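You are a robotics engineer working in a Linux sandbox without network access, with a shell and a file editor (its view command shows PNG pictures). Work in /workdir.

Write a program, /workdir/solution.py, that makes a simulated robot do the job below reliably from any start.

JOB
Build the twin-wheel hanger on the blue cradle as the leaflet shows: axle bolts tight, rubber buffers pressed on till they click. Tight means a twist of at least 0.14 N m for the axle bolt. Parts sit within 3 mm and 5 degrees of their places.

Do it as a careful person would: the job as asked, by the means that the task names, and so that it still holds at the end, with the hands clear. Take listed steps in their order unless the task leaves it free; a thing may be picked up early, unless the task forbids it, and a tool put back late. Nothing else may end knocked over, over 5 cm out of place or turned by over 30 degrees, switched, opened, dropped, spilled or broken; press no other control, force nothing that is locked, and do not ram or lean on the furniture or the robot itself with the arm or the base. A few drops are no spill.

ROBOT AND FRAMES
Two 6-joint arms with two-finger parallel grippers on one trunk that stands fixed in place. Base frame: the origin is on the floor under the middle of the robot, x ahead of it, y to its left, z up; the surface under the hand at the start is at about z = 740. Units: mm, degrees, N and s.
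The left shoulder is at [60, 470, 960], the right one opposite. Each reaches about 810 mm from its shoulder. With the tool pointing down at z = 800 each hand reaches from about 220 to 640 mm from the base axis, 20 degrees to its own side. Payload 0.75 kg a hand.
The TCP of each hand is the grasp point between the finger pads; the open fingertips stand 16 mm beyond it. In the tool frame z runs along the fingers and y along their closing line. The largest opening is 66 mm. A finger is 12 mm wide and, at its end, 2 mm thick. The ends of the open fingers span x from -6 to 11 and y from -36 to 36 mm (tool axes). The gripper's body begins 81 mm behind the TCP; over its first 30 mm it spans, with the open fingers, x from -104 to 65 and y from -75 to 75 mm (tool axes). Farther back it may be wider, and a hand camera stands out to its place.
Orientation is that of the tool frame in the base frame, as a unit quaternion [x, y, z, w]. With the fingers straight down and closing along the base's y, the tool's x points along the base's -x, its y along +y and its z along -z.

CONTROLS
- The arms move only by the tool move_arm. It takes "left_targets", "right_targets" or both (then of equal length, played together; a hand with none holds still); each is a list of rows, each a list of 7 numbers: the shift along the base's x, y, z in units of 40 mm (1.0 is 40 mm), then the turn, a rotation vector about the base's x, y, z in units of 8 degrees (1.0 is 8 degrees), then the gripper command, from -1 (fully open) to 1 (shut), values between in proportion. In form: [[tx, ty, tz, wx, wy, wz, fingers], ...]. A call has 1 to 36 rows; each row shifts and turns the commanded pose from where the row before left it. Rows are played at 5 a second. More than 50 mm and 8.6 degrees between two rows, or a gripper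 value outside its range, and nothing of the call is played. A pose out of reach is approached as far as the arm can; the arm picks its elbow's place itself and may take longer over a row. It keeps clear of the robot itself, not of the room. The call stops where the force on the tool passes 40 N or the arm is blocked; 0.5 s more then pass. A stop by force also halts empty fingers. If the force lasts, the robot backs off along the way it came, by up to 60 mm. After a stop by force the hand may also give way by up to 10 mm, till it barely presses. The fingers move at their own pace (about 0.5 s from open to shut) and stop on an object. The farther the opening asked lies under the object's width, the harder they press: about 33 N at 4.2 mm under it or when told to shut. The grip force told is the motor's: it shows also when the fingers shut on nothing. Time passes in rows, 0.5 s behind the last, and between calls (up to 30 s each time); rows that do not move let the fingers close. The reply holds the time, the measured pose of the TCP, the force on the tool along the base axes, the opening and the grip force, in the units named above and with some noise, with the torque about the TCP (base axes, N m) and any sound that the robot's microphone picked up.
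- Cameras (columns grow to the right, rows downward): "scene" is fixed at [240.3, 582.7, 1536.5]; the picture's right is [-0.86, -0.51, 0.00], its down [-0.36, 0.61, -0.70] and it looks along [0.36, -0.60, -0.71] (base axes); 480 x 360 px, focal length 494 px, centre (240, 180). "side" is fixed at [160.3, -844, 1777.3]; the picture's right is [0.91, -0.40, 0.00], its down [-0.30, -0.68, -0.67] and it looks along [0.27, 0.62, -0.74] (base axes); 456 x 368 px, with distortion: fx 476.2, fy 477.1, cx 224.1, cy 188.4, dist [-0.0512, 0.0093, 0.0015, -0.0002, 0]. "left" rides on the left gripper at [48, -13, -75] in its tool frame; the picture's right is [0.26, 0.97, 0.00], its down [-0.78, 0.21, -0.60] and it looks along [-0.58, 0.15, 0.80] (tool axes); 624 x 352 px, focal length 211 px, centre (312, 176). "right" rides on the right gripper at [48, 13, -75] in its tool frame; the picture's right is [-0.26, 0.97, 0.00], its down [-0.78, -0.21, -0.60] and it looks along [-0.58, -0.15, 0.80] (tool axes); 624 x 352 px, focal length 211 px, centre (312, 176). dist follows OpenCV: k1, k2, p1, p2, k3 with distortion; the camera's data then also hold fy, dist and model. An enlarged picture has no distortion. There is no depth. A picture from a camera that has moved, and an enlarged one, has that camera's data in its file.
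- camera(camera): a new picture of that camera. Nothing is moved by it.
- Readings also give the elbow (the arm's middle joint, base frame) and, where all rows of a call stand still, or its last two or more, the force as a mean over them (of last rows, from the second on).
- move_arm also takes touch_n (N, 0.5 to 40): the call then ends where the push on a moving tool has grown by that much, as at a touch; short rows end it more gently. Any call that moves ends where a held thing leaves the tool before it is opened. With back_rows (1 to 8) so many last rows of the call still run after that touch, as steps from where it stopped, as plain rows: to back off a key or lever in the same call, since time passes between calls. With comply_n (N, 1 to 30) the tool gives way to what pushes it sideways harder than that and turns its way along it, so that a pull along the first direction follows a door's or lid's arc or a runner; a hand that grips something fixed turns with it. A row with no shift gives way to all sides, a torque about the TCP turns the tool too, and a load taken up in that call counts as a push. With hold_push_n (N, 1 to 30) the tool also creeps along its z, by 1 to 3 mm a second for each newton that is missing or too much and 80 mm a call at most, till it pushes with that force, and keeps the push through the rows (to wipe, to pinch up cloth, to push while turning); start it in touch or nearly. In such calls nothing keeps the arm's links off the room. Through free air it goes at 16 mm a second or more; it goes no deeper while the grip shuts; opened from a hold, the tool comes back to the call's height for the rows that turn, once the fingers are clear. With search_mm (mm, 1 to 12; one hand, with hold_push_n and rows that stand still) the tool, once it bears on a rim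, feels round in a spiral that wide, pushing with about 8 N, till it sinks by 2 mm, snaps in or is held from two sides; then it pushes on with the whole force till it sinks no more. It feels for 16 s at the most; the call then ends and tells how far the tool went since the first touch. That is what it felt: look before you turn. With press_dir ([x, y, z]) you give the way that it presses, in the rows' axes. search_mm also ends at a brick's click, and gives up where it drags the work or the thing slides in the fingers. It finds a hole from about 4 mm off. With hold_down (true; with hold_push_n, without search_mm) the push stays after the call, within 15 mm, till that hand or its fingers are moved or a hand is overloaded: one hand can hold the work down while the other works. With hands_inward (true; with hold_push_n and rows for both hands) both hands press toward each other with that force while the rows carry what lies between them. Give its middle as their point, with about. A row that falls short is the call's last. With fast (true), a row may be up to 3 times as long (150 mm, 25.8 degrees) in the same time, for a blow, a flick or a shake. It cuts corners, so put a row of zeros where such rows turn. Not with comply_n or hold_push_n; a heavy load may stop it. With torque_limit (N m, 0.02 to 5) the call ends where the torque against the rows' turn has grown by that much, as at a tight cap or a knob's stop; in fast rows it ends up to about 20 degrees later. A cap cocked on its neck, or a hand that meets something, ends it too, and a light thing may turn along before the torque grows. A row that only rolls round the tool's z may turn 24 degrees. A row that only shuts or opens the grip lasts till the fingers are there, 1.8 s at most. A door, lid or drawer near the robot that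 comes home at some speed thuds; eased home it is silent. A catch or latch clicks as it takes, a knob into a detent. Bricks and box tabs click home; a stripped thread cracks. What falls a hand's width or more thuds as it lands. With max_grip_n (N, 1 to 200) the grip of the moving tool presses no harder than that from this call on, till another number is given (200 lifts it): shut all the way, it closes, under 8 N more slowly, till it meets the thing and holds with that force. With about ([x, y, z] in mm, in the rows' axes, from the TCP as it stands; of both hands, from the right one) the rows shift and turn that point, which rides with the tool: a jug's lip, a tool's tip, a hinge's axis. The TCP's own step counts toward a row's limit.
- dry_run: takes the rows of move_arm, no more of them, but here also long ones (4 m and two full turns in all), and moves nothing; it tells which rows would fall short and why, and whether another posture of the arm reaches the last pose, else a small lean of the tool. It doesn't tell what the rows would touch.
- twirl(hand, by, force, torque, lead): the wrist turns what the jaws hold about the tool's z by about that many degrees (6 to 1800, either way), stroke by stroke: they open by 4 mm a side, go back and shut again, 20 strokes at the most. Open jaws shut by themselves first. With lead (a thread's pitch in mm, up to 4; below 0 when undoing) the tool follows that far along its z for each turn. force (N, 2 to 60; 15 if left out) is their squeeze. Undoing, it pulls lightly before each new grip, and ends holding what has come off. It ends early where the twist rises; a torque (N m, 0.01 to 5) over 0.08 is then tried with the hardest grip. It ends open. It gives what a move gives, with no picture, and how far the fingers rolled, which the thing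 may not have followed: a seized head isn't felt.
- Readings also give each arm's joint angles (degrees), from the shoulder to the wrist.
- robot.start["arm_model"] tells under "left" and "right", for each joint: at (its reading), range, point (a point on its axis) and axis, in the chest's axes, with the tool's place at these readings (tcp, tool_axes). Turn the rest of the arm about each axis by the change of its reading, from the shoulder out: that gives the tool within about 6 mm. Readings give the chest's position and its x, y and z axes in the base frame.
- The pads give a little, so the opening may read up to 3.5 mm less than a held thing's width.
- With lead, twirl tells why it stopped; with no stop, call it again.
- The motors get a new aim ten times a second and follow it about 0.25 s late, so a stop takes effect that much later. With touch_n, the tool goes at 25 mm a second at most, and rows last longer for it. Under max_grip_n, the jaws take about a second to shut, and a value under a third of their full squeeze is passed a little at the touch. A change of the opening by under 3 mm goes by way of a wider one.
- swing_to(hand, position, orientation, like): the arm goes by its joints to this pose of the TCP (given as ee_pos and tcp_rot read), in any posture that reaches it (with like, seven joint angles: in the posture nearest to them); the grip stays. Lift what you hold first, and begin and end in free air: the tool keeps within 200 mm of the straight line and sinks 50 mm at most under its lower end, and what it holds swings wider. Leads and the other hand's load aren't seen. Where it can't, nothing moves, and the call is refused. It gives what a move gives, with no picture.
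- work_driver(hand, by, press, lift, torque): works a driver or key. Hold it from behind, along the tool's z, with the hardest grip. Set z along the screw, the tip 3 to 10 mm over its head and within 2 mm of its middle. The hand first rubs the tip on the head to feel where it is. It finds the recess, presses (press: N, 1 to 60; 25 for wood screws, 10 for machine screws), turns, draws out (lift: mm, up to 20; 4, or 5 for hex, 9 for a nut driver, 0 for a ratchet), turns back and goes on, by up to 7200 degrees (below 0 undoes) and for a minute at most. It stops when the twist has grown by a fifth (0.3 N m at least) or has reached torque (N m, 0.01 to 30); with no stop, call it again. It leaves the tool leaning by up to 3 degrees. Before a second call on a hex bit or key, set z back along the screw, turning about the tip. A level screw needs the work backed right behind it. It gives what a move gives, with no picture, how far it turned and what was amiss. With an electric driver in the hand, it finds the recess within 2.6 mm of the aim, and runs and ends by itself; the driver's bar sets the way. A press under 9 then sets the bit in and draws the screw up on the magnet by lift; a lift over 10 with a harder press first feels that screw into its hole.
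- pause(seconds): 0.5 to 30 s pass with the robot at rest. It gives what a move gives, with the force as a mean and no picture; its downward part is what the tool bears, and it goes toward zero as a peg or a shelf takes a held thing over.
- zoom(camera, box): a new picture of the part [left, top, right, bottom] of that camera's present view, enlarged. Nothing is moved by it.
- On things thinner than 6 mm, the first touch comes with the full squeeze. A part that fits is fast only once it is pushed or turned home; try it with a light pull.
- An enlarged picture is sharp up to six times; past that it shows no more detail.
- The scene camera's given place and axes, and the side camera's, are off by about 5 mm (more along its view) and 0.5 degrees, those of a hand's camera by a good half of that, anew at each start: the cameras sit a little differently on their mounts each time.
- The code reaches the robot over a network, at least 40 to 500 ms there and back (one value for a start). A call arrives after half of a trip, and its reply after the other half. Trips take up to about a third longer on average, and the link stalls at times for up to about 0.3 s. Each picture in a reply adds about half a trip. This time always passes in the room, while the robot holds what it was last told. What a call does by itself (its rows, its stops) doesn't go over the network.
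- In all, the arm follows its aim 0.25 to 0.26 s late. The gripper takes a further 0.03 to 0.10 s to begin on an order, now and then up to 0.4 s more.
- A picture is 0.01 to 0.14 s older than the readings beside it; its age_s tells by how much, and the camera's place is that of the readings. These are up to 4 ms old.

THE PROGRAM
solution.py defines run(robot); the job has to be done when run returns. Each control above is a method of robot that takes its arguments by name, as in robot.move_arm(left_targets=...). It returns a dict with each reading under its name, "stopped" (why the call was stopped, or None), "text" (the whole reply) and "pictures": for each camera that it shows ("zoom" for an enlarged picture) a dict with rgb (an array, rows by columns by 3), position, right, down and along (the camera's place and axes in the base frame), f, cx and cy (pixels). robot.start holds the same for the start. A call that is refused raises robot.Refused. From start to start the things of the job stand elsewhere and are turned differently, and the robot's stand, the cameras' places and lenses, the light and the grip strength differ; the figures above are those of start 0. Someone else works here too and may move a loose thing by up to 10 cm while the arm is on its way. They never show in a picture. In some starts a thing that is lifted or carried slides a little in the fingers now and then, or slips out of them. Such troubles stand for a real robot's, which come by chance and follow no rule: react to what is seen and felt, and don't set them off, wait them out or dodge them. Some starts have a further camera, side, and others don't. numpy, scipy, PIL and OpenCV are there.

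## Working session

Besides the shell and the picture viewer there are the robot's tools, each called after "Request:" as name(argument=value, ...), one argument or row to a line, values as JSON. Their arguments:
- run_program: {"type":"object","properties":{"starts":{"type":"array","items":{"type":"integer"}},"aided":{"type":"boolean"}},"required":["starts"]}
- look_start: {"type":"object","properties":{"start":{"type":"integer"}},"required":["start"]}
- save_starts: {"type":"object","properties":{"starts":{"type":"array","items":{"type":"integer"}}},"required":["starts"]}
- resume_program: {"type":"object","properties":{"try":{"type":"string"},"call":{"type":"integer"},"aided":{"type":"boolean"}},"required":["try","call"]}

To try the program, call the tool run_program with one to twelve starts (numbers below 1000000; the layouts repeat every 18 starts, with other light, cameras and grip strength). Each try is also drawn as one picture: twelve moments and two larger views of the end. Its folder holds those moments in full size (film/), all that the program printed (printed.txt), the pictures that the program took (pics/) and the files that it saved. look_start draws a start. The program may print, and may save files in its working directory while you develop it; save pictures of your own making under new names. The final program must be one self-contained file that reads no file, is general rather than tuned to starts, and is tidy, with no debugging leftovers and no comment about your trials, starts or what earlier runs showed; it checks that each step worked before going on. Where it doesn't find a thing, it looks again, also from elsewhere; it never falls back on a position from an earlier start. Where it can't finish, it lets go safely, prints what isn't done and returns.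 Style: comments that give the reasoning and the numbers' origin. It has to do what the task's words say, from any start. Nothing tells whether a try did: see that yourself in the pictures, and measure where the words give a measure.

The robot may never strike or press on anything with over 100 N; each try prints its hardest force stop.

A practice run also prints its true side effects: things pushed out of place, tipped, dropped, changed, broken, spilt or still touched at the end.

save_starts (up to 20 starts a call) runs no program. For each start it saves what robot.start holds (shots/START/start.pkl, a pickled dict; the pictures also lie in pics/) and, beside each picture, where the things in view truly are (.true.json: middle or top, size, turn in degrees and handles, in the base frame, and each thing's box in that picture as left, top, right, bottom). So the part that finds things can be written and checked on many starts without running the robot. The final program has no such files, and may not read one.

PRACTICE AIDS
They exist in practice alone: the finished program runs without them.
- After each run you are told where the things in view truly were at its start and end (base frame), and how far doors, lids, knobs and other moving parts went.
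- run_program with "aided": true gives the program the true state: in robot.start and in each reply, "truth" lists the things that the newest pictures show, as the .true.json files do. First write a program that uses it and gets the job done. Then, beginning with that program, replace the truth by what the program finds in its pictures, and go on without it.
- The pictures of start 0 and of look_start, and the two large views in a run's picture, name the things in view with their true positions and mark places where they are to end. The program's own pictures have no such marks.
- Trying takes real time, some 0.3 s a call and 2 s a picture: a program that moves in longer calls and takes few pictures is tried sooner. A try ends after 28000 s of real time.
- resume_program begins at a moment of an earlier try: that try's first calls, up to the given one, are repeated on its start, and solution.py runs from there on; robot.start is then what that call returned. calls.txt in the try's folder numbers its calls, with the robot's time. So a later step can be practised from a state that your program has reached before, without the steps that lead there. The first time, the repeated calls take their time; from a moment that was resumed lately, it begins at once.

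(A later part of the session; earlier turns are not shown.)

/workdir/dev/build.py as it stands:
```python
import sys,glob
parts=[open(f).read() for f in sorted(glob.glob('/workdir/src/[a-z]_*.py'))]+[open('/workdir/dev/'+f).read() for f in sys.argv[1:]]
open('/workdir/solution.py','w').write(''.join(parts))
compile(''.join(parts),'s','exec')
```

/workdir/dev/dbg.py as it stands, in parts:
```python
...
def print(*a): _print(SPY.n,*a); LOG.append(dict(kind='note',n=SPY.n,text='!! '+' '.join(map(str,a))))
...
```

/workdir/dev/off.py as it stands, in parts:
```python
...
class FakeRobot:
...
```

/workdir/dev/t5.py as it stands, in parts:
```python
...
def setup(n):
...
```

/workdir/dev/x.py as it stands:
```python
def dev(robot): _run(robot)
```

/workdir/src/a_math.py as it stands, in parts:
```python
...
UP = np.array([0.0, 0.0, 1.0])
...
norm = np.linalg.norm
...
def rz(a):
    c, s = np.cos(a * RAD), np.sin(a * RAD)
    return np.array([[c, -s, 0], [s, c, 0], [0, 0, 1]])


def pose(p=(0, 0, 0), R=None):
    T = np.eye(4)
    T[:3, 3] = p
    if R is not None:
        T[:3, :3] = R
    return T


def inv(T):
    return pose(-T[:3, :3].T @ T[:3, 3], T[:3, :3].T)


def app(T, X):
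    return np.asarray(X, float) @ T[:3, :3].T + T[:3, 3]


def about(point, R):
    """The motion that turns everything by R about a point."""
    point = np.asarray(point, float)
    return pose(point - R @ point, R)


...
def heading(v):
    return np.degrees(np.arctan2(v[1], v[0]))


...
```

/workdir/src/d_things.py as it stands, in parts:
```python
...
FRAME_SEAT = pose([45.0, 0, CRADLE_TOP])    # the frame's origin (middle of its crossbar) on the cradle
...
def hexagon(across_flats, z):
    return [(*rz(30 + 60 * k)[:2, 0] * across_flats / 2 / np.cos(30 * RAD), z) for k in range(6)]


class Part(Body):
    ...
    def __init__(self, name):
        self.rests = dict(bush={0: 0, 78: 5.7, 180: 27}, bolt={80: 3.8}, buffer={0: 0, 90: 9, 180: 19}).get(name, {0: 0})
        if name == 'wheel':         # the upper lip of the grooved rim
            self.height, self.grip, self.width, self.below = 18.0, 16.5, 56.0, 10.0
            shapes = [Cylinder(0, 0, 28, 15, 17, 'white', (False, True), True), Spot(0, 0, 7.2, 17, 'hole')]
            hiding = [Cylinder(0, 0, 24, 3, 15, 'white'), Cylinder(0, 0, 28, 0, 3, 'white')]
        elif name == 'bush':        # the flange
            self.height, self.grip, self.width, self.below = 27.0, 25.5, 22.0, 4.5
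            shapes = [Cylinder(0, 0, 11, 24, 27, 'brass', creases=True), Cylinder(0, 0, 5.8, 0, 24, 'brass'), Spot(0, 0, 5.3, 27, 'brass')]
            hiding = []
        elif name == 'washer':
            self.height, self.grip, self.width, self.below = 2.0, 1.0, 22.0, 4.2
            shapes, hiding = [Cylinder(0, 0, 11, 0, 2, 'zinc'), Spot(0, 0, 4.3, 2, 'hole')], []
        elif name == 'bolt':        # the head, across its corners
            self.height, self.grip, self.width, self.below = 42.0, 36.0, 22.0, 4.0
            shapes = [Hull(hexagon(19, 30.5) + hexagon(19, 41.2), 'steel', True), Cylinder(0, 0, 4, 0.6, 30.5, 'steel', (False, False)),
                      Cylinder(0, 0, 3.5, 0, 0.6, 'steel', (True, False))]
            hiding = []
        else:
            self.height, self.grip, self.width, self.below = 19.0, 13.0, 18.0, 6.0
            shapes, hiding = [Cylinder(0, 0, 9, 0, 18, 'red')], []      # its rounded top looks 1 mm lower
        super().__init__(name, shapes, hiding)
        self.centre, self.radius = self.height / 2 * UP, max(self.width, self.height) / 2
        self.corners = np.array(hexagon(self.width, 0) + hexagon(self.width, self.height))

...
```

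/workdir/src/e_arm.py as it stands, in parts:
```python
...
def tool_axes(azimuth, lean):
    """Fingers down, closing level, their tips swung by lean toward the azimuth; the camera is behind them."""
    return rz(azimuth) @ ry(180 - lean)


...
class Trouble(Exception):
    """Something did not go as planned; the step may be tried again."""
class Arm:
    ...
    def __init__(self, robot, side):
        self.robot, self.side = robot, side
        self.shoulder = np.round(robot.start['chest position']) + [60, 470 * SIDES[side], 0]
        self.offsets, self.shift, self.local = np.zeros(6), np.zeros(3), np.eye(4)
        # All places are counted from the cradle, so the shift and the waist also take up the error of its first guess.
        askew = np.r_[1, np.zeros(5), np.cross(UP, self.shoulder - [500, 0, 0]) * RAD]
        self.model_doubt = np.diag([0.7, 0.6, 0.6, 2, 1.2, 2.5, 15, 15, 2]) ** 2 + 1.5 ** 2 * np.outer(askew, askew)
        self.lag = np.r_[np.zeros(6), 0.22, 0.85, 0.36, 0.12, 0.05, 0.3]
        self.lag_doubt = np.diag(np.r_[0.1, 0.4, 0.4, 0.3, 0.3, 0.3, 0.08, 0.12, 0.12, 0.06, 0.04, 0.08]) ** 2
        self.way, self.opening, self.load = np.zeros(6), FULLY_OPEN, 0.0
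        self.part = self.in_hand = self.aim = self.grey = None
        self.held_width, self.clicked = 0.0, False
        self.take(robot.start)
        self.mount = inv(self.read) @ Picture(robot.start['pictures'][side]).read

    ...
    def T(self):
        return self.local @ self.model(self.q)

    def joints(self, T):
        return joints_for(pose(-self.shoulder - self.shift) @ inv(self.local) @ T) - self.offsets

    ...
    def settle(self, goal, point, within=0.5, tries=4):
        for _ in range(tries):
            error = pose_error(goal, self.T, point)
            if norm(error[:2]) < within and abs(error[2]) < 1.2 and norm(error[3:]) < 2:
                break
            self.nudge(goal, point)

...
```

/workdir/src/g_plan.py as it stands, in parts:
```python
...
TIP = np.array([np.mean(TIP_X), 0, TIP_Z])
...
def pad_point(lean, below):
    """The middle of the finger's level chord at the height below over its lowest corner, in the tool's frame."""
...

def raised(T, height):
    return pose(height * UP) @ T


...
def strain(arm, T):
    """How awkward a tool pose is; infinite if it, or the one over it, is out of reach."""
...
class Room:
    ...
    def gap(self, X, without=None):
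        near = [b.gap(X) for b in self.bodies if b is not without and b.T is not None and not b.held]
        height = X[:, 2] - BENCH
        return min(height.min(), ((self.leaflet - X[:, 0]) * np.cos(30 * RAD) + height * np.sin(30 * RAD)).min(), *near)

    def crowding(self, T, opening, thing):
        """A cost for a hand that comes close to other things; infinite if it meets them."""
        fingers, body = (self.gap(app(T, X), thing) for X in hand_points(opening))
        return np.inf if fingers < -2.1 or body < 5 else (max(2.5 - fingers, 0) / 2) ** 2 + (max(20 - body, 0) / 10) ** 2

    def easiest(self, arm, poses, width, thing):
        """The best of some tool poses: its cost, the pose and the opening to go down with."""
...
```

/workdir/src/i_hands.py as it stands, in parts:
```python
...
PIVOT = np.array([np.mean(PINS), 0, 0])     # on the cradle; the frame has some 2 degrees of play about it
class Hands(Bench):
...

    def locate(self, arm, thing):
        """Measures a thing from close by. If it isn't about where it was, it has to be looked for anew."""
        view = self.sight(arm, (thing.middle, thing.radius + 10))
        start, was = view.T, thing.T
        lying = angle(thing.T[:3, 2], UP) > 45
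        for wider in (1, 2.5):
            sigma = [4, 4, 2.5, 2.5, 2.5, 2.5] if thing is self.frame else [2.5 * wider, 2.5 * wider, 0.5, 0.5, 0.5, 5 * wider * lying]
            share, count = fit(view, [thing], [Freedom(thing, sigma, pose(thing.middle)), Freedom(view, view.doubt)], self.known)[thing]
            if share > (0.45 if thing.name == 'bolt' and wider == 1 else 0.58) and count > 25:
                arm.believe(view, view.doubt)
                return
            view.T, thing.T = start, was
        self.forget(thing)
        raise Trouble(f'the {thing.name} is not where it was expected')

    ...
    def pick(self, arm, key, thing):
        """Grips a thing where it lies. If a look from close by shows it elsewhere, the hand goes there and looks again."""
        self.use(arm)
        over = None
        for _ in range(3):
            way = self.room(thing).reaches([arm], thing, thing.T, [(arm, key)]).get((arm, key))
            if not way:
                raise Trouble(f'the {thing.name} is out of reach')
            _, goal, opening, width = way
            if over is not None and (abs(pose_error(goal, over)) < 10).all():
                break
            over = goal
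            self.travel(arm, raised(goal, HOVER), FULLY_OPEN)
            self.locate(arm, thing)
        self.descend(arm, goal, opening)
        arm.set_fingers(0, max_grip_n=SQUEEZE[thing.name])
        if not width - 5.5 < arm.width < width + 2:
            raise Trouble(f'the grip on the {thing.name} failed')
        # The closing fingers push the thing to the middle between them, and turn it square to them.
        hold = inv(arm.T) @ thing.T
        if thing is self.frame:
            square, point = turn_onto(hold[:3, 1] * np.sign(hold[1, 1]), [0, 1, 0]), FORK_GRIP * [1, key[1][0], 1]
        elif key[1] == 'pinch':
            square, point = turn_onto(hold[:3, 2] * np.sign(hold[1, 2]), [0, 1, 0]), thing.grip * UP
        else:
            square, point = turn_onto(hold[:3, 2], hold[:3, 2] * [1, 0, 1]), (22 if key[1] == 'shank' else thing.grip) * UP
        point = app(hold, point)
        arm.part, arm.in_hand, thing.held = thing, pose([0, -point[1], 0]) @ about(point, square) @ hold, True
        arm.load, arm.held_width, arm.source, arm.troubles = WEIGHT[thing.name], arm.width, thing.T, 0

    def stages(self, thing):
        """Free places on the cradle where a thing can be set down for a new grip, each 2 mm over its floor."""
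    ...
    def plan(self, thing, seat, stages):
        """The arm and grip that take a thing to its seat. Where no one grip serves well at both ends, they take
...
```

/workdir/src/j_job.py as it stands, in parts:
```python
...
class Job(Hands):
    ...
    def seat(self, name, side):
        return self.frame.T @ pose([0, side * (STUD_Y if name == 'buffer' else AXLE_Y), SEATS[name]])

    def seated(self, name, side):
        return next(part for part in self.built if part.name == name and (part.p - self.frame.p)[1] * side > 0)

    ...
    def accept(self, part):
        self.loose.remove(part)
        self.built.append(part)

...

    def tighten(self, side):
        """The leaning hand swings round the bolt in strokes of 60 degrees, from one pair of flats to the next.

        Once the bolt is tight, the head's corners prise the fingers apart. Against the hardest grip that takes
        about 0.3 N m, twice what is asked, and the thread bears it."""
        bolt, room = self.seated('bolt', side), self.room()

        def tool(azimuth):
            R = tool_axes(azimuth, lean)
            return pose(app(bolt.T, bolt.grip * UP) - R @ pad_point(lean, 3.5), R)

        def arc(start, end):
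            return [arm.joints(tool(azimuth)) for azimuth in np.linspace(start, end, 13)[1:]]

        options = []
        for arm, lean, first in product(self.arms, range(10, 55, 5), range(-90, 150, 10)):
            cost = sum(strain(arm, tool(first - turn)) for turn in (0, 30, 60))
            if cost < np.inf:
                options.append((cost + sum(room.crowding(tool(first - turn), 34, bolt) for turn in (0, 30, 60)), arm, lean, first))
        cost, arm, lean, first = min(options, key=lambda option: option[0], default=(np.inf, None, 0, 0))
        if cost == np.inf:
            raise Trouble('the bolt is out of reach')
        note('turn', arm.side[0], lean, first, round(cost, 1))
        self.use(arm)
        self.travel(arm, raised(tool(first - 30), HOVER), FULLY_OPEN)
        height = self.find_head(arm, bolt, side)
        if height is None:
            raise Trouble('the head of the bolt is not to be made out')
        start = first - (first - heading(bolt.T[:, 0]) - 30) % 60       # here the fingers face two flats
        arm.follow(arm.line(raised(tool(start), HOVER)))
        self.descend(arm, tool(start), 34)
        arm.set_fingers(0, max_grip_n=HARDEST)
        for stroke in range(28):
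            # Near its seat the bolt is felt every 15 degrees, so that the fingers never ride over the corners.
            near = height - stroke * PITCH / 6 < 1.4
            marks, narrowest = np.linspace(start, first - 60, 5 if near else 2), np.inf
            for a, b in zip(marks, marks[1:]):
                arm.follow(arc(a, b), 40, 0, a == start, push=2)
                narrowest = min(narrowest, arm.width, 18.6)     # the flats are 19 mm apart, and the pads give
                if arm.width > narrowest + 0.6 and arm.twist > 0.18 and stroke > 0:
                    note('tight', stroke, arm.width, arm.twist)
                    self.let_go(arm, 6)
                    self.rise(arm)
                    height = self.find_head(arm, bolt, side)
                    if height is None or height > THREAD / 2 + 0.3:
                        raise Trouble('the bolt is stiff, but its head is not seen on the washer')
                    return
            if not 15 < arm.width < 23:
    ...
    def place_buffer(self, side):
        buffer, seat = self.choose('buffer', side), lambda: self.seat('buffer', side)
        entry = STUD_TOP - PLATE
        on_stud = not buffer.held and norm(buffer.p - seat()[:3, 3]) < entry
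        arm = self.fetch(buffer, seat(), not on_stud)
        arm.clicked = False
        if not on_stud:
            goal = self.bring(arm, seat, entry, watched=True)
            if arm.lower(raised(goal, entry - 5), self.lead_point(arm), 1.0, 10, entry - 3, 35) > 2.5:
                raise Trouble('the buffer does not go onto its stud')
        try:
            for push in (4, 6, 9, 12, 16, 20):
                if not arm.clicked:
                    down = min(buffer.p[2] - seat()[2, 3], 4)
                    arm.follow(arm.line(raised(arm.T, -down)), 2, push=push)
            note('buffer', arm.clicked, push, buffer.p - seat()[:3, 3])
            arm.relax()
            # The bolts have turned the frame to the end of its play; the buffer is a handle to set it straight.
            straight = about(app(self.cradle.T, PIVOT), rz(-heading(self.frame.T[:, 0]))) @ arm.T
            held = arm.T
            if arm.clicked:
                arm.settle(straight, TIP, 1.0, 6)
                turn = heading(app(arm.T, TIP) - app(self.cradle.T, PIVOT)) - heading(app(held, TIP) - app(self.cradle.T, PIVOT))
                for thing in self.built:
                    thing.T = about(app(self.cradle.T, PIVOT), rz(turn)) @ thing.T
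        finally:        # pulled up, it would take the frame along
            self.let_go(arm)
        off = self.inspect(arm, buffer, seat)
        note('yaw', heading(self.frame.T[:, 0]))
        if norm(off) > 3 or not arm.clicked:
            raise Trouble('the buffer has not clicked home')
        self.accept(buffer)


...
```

```bash
cd /workdir; python3 - <<'EOF'
def sub(f,*pairs):
    s=open(f).read()
    for a,b in zip(pairs[::2],pairs[1::2]):
        assert s.count(a)==1,(f,a,s.count(a)); s=s.replace(a,b)
    open(f,'w').write(s)
open('dev/ed.py','w').write('''def sub(f,*pairs):
    f='/workdir/'+f; s=open(f).read()
    for a,b in zip(pairs[::2],pairs[1::2]):
        assert s.count(a)==1,(f,a,s.count(a)); s=s.replace(a,b)
    open(f,'w').write(s)
def between(f,a,b,new):
    f='/workdir/'+f; s=open(f).read(); i=s.index(a); j=s.index(b,i) if b else len(s)
    open(f,'w').write(s[:i]+new+s[j:])
''')
sub('src/e_arm.py',"self.part = self.in_hand = self.aim = self.grey = None\n        self.held_width, self.clicked = 0.0, False","self.part = self.in_hand = self.source = self.aim = self.grey = None\n        self.held_width, self.troubles, self.clicked = 0.0, 0, False")
sub('src/d_things.py',"buffer={0: 0, 90: 9, 180: 19}","buffer={0: 0, 90: 9}")
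sub('src/i_hands.py',"def locate(self, arm, thing):","def locate(self, arm, thing, seat=None):","""thing.radius + 10))
        start, was = view.T, thing.T
""","""thing.radius + 10))
        start, was = view.T, seat() if seat else thing.T
""","""        for wider in (1, 2.5):
""","""        for wider in (1, 2.5):
            view.T, thing.T = start, was
""","""                return
            view.T, thing.T = start, was
""","""                return
        thing.T = was
""")
sub('src/j_job.py',"self.locate(arm, thing)\n        note","self.locate(arm, thing, seat)\n        note"," and stroke > 0:",":","1.0, 10, entry - 3, 35) > 2.5","1.0, 10, 2, 35) > 2.5",
"down = min(buffer.p[2] - seat()[2, 3], 4)","down = np.clip(buffer.p[2] - seat()[2, 3], 0, 3.5) + 0.5",
"""            straight = about(app(self.cradle.T, PIVOT), rz(-heading(self.frame.T[:, 0]))) @ arm.T
            held = arm.T
            if arm.clicked:
                arm.settle(straight, TIP, 1.0, 6)
                turn = heading(app(arm.T, TIP) - app(self.cradle.T, PIVOT)) - heading(app(held, TIP) - app(self.cradle.T, PIVOT))
                for thing in self.built:
                    thing.T = about(app(self.cradle.T, PIVOT), rz(turn)) @ thing.T
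""","""            straighten = about(app(self.cradle.T, PIVOT), rz(-heading(self.frame.T[:, 0])))
            arm.settle(straighten @ arm.T, TIP, 1.0, 6)
            for thing in self.built:
                thing.T = straighten @ thing.T
""","if norm(off) > 3 or not arm.clicked:","if norm(off) > 3 or not (arm.clicked or on_stud):      # after two pushes of 20 N it can't go further")
# split the choice of strokes from tighten
s=open('src/j_job.py').read()
a=s.index("        bolt, room = self.seated('bolt', side), self.room()"); b=s.index("        note('turn'")
s=s[:a]+'''        bolt = self.seated('bolt', side)
        cost, arm, lean, first = self.plan_strokes(bolt)
        tool = partial(head_grip, bolt, lean)
        arc = lambda start, end: [arm.joints(tool(azimuth)) for azimuth in np.linspace(start, end, 13)[1:]]
'''+s[b:]
s=s.replace("    def tighten(self, side):",'''    def plan_strokes(self, bolt):
        """The arm, the lean and the first azimuth with which a stroke of 60 degrees round a bolt is easiest."""
        room, options = self.room(), []
        for arm, lean, first in product(self.arms, range(10, 55, 5), range(-90, 150, 10)):
            poses = [head_grip(bolt, lean, first - turn) for turn in (0, 30, 60)]
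            cost = sum(strain(arm, T) for T in poses)
            if cost < np.inf:
                options.append((cost + sum(room.crowding(T, 34, bolt) for T in poses), arm, lean, first))
        best = min(options, key=lambda option: option[0], default=[np.inf])
        if best[0] == np.inf:
            raise Trouble('the bolt is out of reach')
        return best

    def tighten(self, side):''')
open('src/j_job.py','w').write(s)
sub('src/g_plan.py',"def raised(T, height):",'''def head_grip(bolt, lean, azimuth):
    """The tool pose for turning a bolt that stands; the fingertips stay 2 mm over its washer."""
    R = tool_axes(azimuth, lean)
    return pose(app(bolt.T, bolt.grip * UP) - R @ pad_point(lean, 3.5), R)


def raised(T, height):''')
EOF
cd dev; cat > t10.py <<'EOF'
from t5 import *
note=lambda *a:None
def d(c): return f"{c[1].side[0]}{c[2][0]}{str(c[2][1])[0]}:{c[0]:.0f}" if c[1] else '--'
for n in map(int,sys.argv[1:]):
    t0=time.time(); arms,cr,fr,bo,P=setup(n); out=[]
    for p in P:
        if p.name!='bolt': continue
        X=app(p.T,np.array(hexagon(19,30.5)+hexagon(19,41.2)+hexagon(7,0)))
        for k in range(30):
            if cr.gap(X)>0.3: break
            l=app(inv(cr.T),p.middle); cr.T[:2,3]-=.5*(np.array([np.sign(l[0]),0]) if abs(l[0])-90>abs(l[1])-122 else np.array([0,np.sign(l[1])]))
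    J=Job(FakeRobot(n)); J.arms,J.cradle,J.frame,J.board,J.loose=arms,cr,fr,bo,P
    fr.T=cr.T@FRAME_SEAT; J.built=[fr]
    for name,up in (('wheel',0),('bush',3.5),('washer',0),('bolt',17.5),('buffer',0)):
        for side in (1,-1):
            c=[p for p in J.loose if p.name==name]
            if not c: out.append('?'); continue
            p=min(c,key=lambda p:norm(p.p-J.seat(name,side)[:3,3])); o=''
            for k in range(4):
                b=J.plan(p,raised(J.seat(name,side),up),J.stages(p)); o+=d(b)
                if b[3] is None: break
                o+='>'; p.T=raised(b[3],-2)
            p.T=J.seat(name,side); J.accept(p)
            if name=='bolt':
                try: c=J.plan_strokes(p); o+=f'[{c[1].side[0]}{c[2]}:{c[0]:.0f}]'
                except Trouble: o+='[XX]'
            out.append(o)
        out.append('|')
    print(n,' '.join(out),round(time.time()-t0),flush=True)
EOF
(OMP_NUM_THREADS=1 python3 t10.py 0 1 2 3 4 5 6 7 8 > /tmp/a.txt 2>&1 & OMP_NUM_THREADS=1 python3 t10.py 9 10 11 12 13 14 15 16 17 > /tmp/b.txt 2>&1; wait); cat /tmp/a.txt /tmp/b.txt
```

```text
0 l-35t:3 r-35t:3 | r-20t:9>l-35t:3 r-35t:3 | r-45t:12 r-35t:3 | r-55t:8[l35:14] r-55t:6[r35:14] | r-10t:8>l-35t:3 r-25t:2 | 30
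1 l-25t:2 r-25t:1 | r-40t:5 r-25t:1 | r-40t:5 r-25t:1 | r-55t:6[l25:7] r-55t:6[r25:7] | r-25t:7>l-15t:1 r-15t:1 | 20
2 l-10t:0 r-30t:9>l-25t:2 | l-40t:4 r-40t:6 | l-30t:3 l-40t:5 | r65t:12>l-55t:6[l10:2] r-50t:9[l25:8] | l-25t:2 r-35t:3 | 30
3 r-35t:3 r-15t:1 | r-35t:3 r-15t:1 | r-35t:3 r-15t:1 | r-100s:11>l-55t:6[r35:14] r-80s:11>r-55t:6[r15:3] | r-40t:7 r-10t:0 | 28
4 l-15t:1 r-15t:1 | r-35t:3 r-15t:1 | r-35t:3 r-15t:1 | r-55t:6[l15:3] r-85t:10>l-50t:6[r15:3] | r-20t:5>l-5t:0 r-5t:0 | 32
5 l-15t:1 l-35t:3 | r-15t:6>l-20t:1 r-35t:3 | r-15t:12>l-20f:8 r-35t:3 | r90p:17>l-50t:6[l15:3] r-55t:6[l35:13] | r-15t:5>l-15t:1 r-25t:1 | 55
6 l-40t:7 r-35t:3 | r-15t:8>l-40t:4 r-35t:3 | r-50t:13 r-35t:3 | r-40t:27>l-55t:8[l35:18] r-55t:6[r35:16] | r-15t:8>l-35t:4 r-25t:2 | 42
7 l-15t:1 r-30t:2 | r-20t:5>l-5t:0 r-30t:3 | l-40t:4 r-30t:3 | l-55t:5[l10:1] r-55t:6[l20:4] | l-30t:3 r-20t:1 | 26
8 l-40t:5 r-25t:2 | r-40t:5 r-25t:2 | r-40t:5 r-25t:2 | l90p:19>l-55t:6[l25:6] r-100s:11>l-50t:6[r25:7] | r-30t:7>l-15t:1 r-15t:1 | 30
9 l-20t:1 r-15t:1 | r-35t:3 r-15t:1 | r-35t:3 r-15t:1 | r90p:16>l-50t:6[l20:4] r90p:12>l-50t:6[r15:3] | r-20t:5>l-10t:0 r-5t:0 | 35
10 l-30t:2 r-40t:6 | r-25t:8>l-30t:2 r-45t:6 | r-20t:14>l-30f:9 r-45t:6 | r90p:18>l-55t:5[l30:10] r90p:23>r-55t:6[l45:29] | r-20t:7>l-25t:2 r-35t:3 | 37
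11 r-30t:3 r-15t:1 | r-30t:3 r-15t:1 | r-30t:3 r-15t:1 | r80s:11>r-55t:6[r30:12] r-55t:6[r15:3] | r-35t:6 r-10t:0 | 25
12 l-10t:0 l-25t:2 | r-20t:6>l-10t:0 r-40t:5 | l-40t:7 r-40t:5 | l90p:24>l-55t:7[l10:2] r-90s:13>l-55t:6[l25:7] | l-35t:4 r-30t:2 | 27
13 l-25t:2 r-25t:2 | r-40t:5 r-25t:2 | r-40t:5 r-25t:1 | l90p:16>l-55t:6[l25:7] r80s:11>l-50t:6[r25:7] | r-30t:7>l-15t:1 r-15t:1 | 26
14 l-5t:0 r-40t:14>l-20t:1 | l-40t:5 r-35t:8>l-20t:1 | l-35t:3 l-40t:7 | r-110s:15>l-55t:7[l10:1] r-55t:9[l15:4] | l-25t:2 l-35t:4 | 29
15 l-10t:0 r-40t:6 | r-25t:6>l-10t:1 r-40t:5 | l-45t:12 r-40t:5 | l-55t:11[l10:2] l-55t:6[l25:8] | l-40t:5 r-30t:3 | 47
16 r-30t:3 r-20t:1 | r-35t:3 r-20t:1 | r-35t:3 r-20t:1 | r90p:12>r-50t:6[l35:14] r-55t:6[r15:4] | r-20t:6>l-25t:2 r-10t:0 | 32
17 l-10t:0 r-25t:2 | r-45t:6 r-25t:2 | l-40t:4 r-25t:2 | r-90s:10>l-55t:6[l10:1] r-50t:7[l25:7] | l-30t:3 r-15t:1 | 29
```

```bash
cd /workdir; python3 dev/build.py dbg.py x.py
```

```text
(no output)
```

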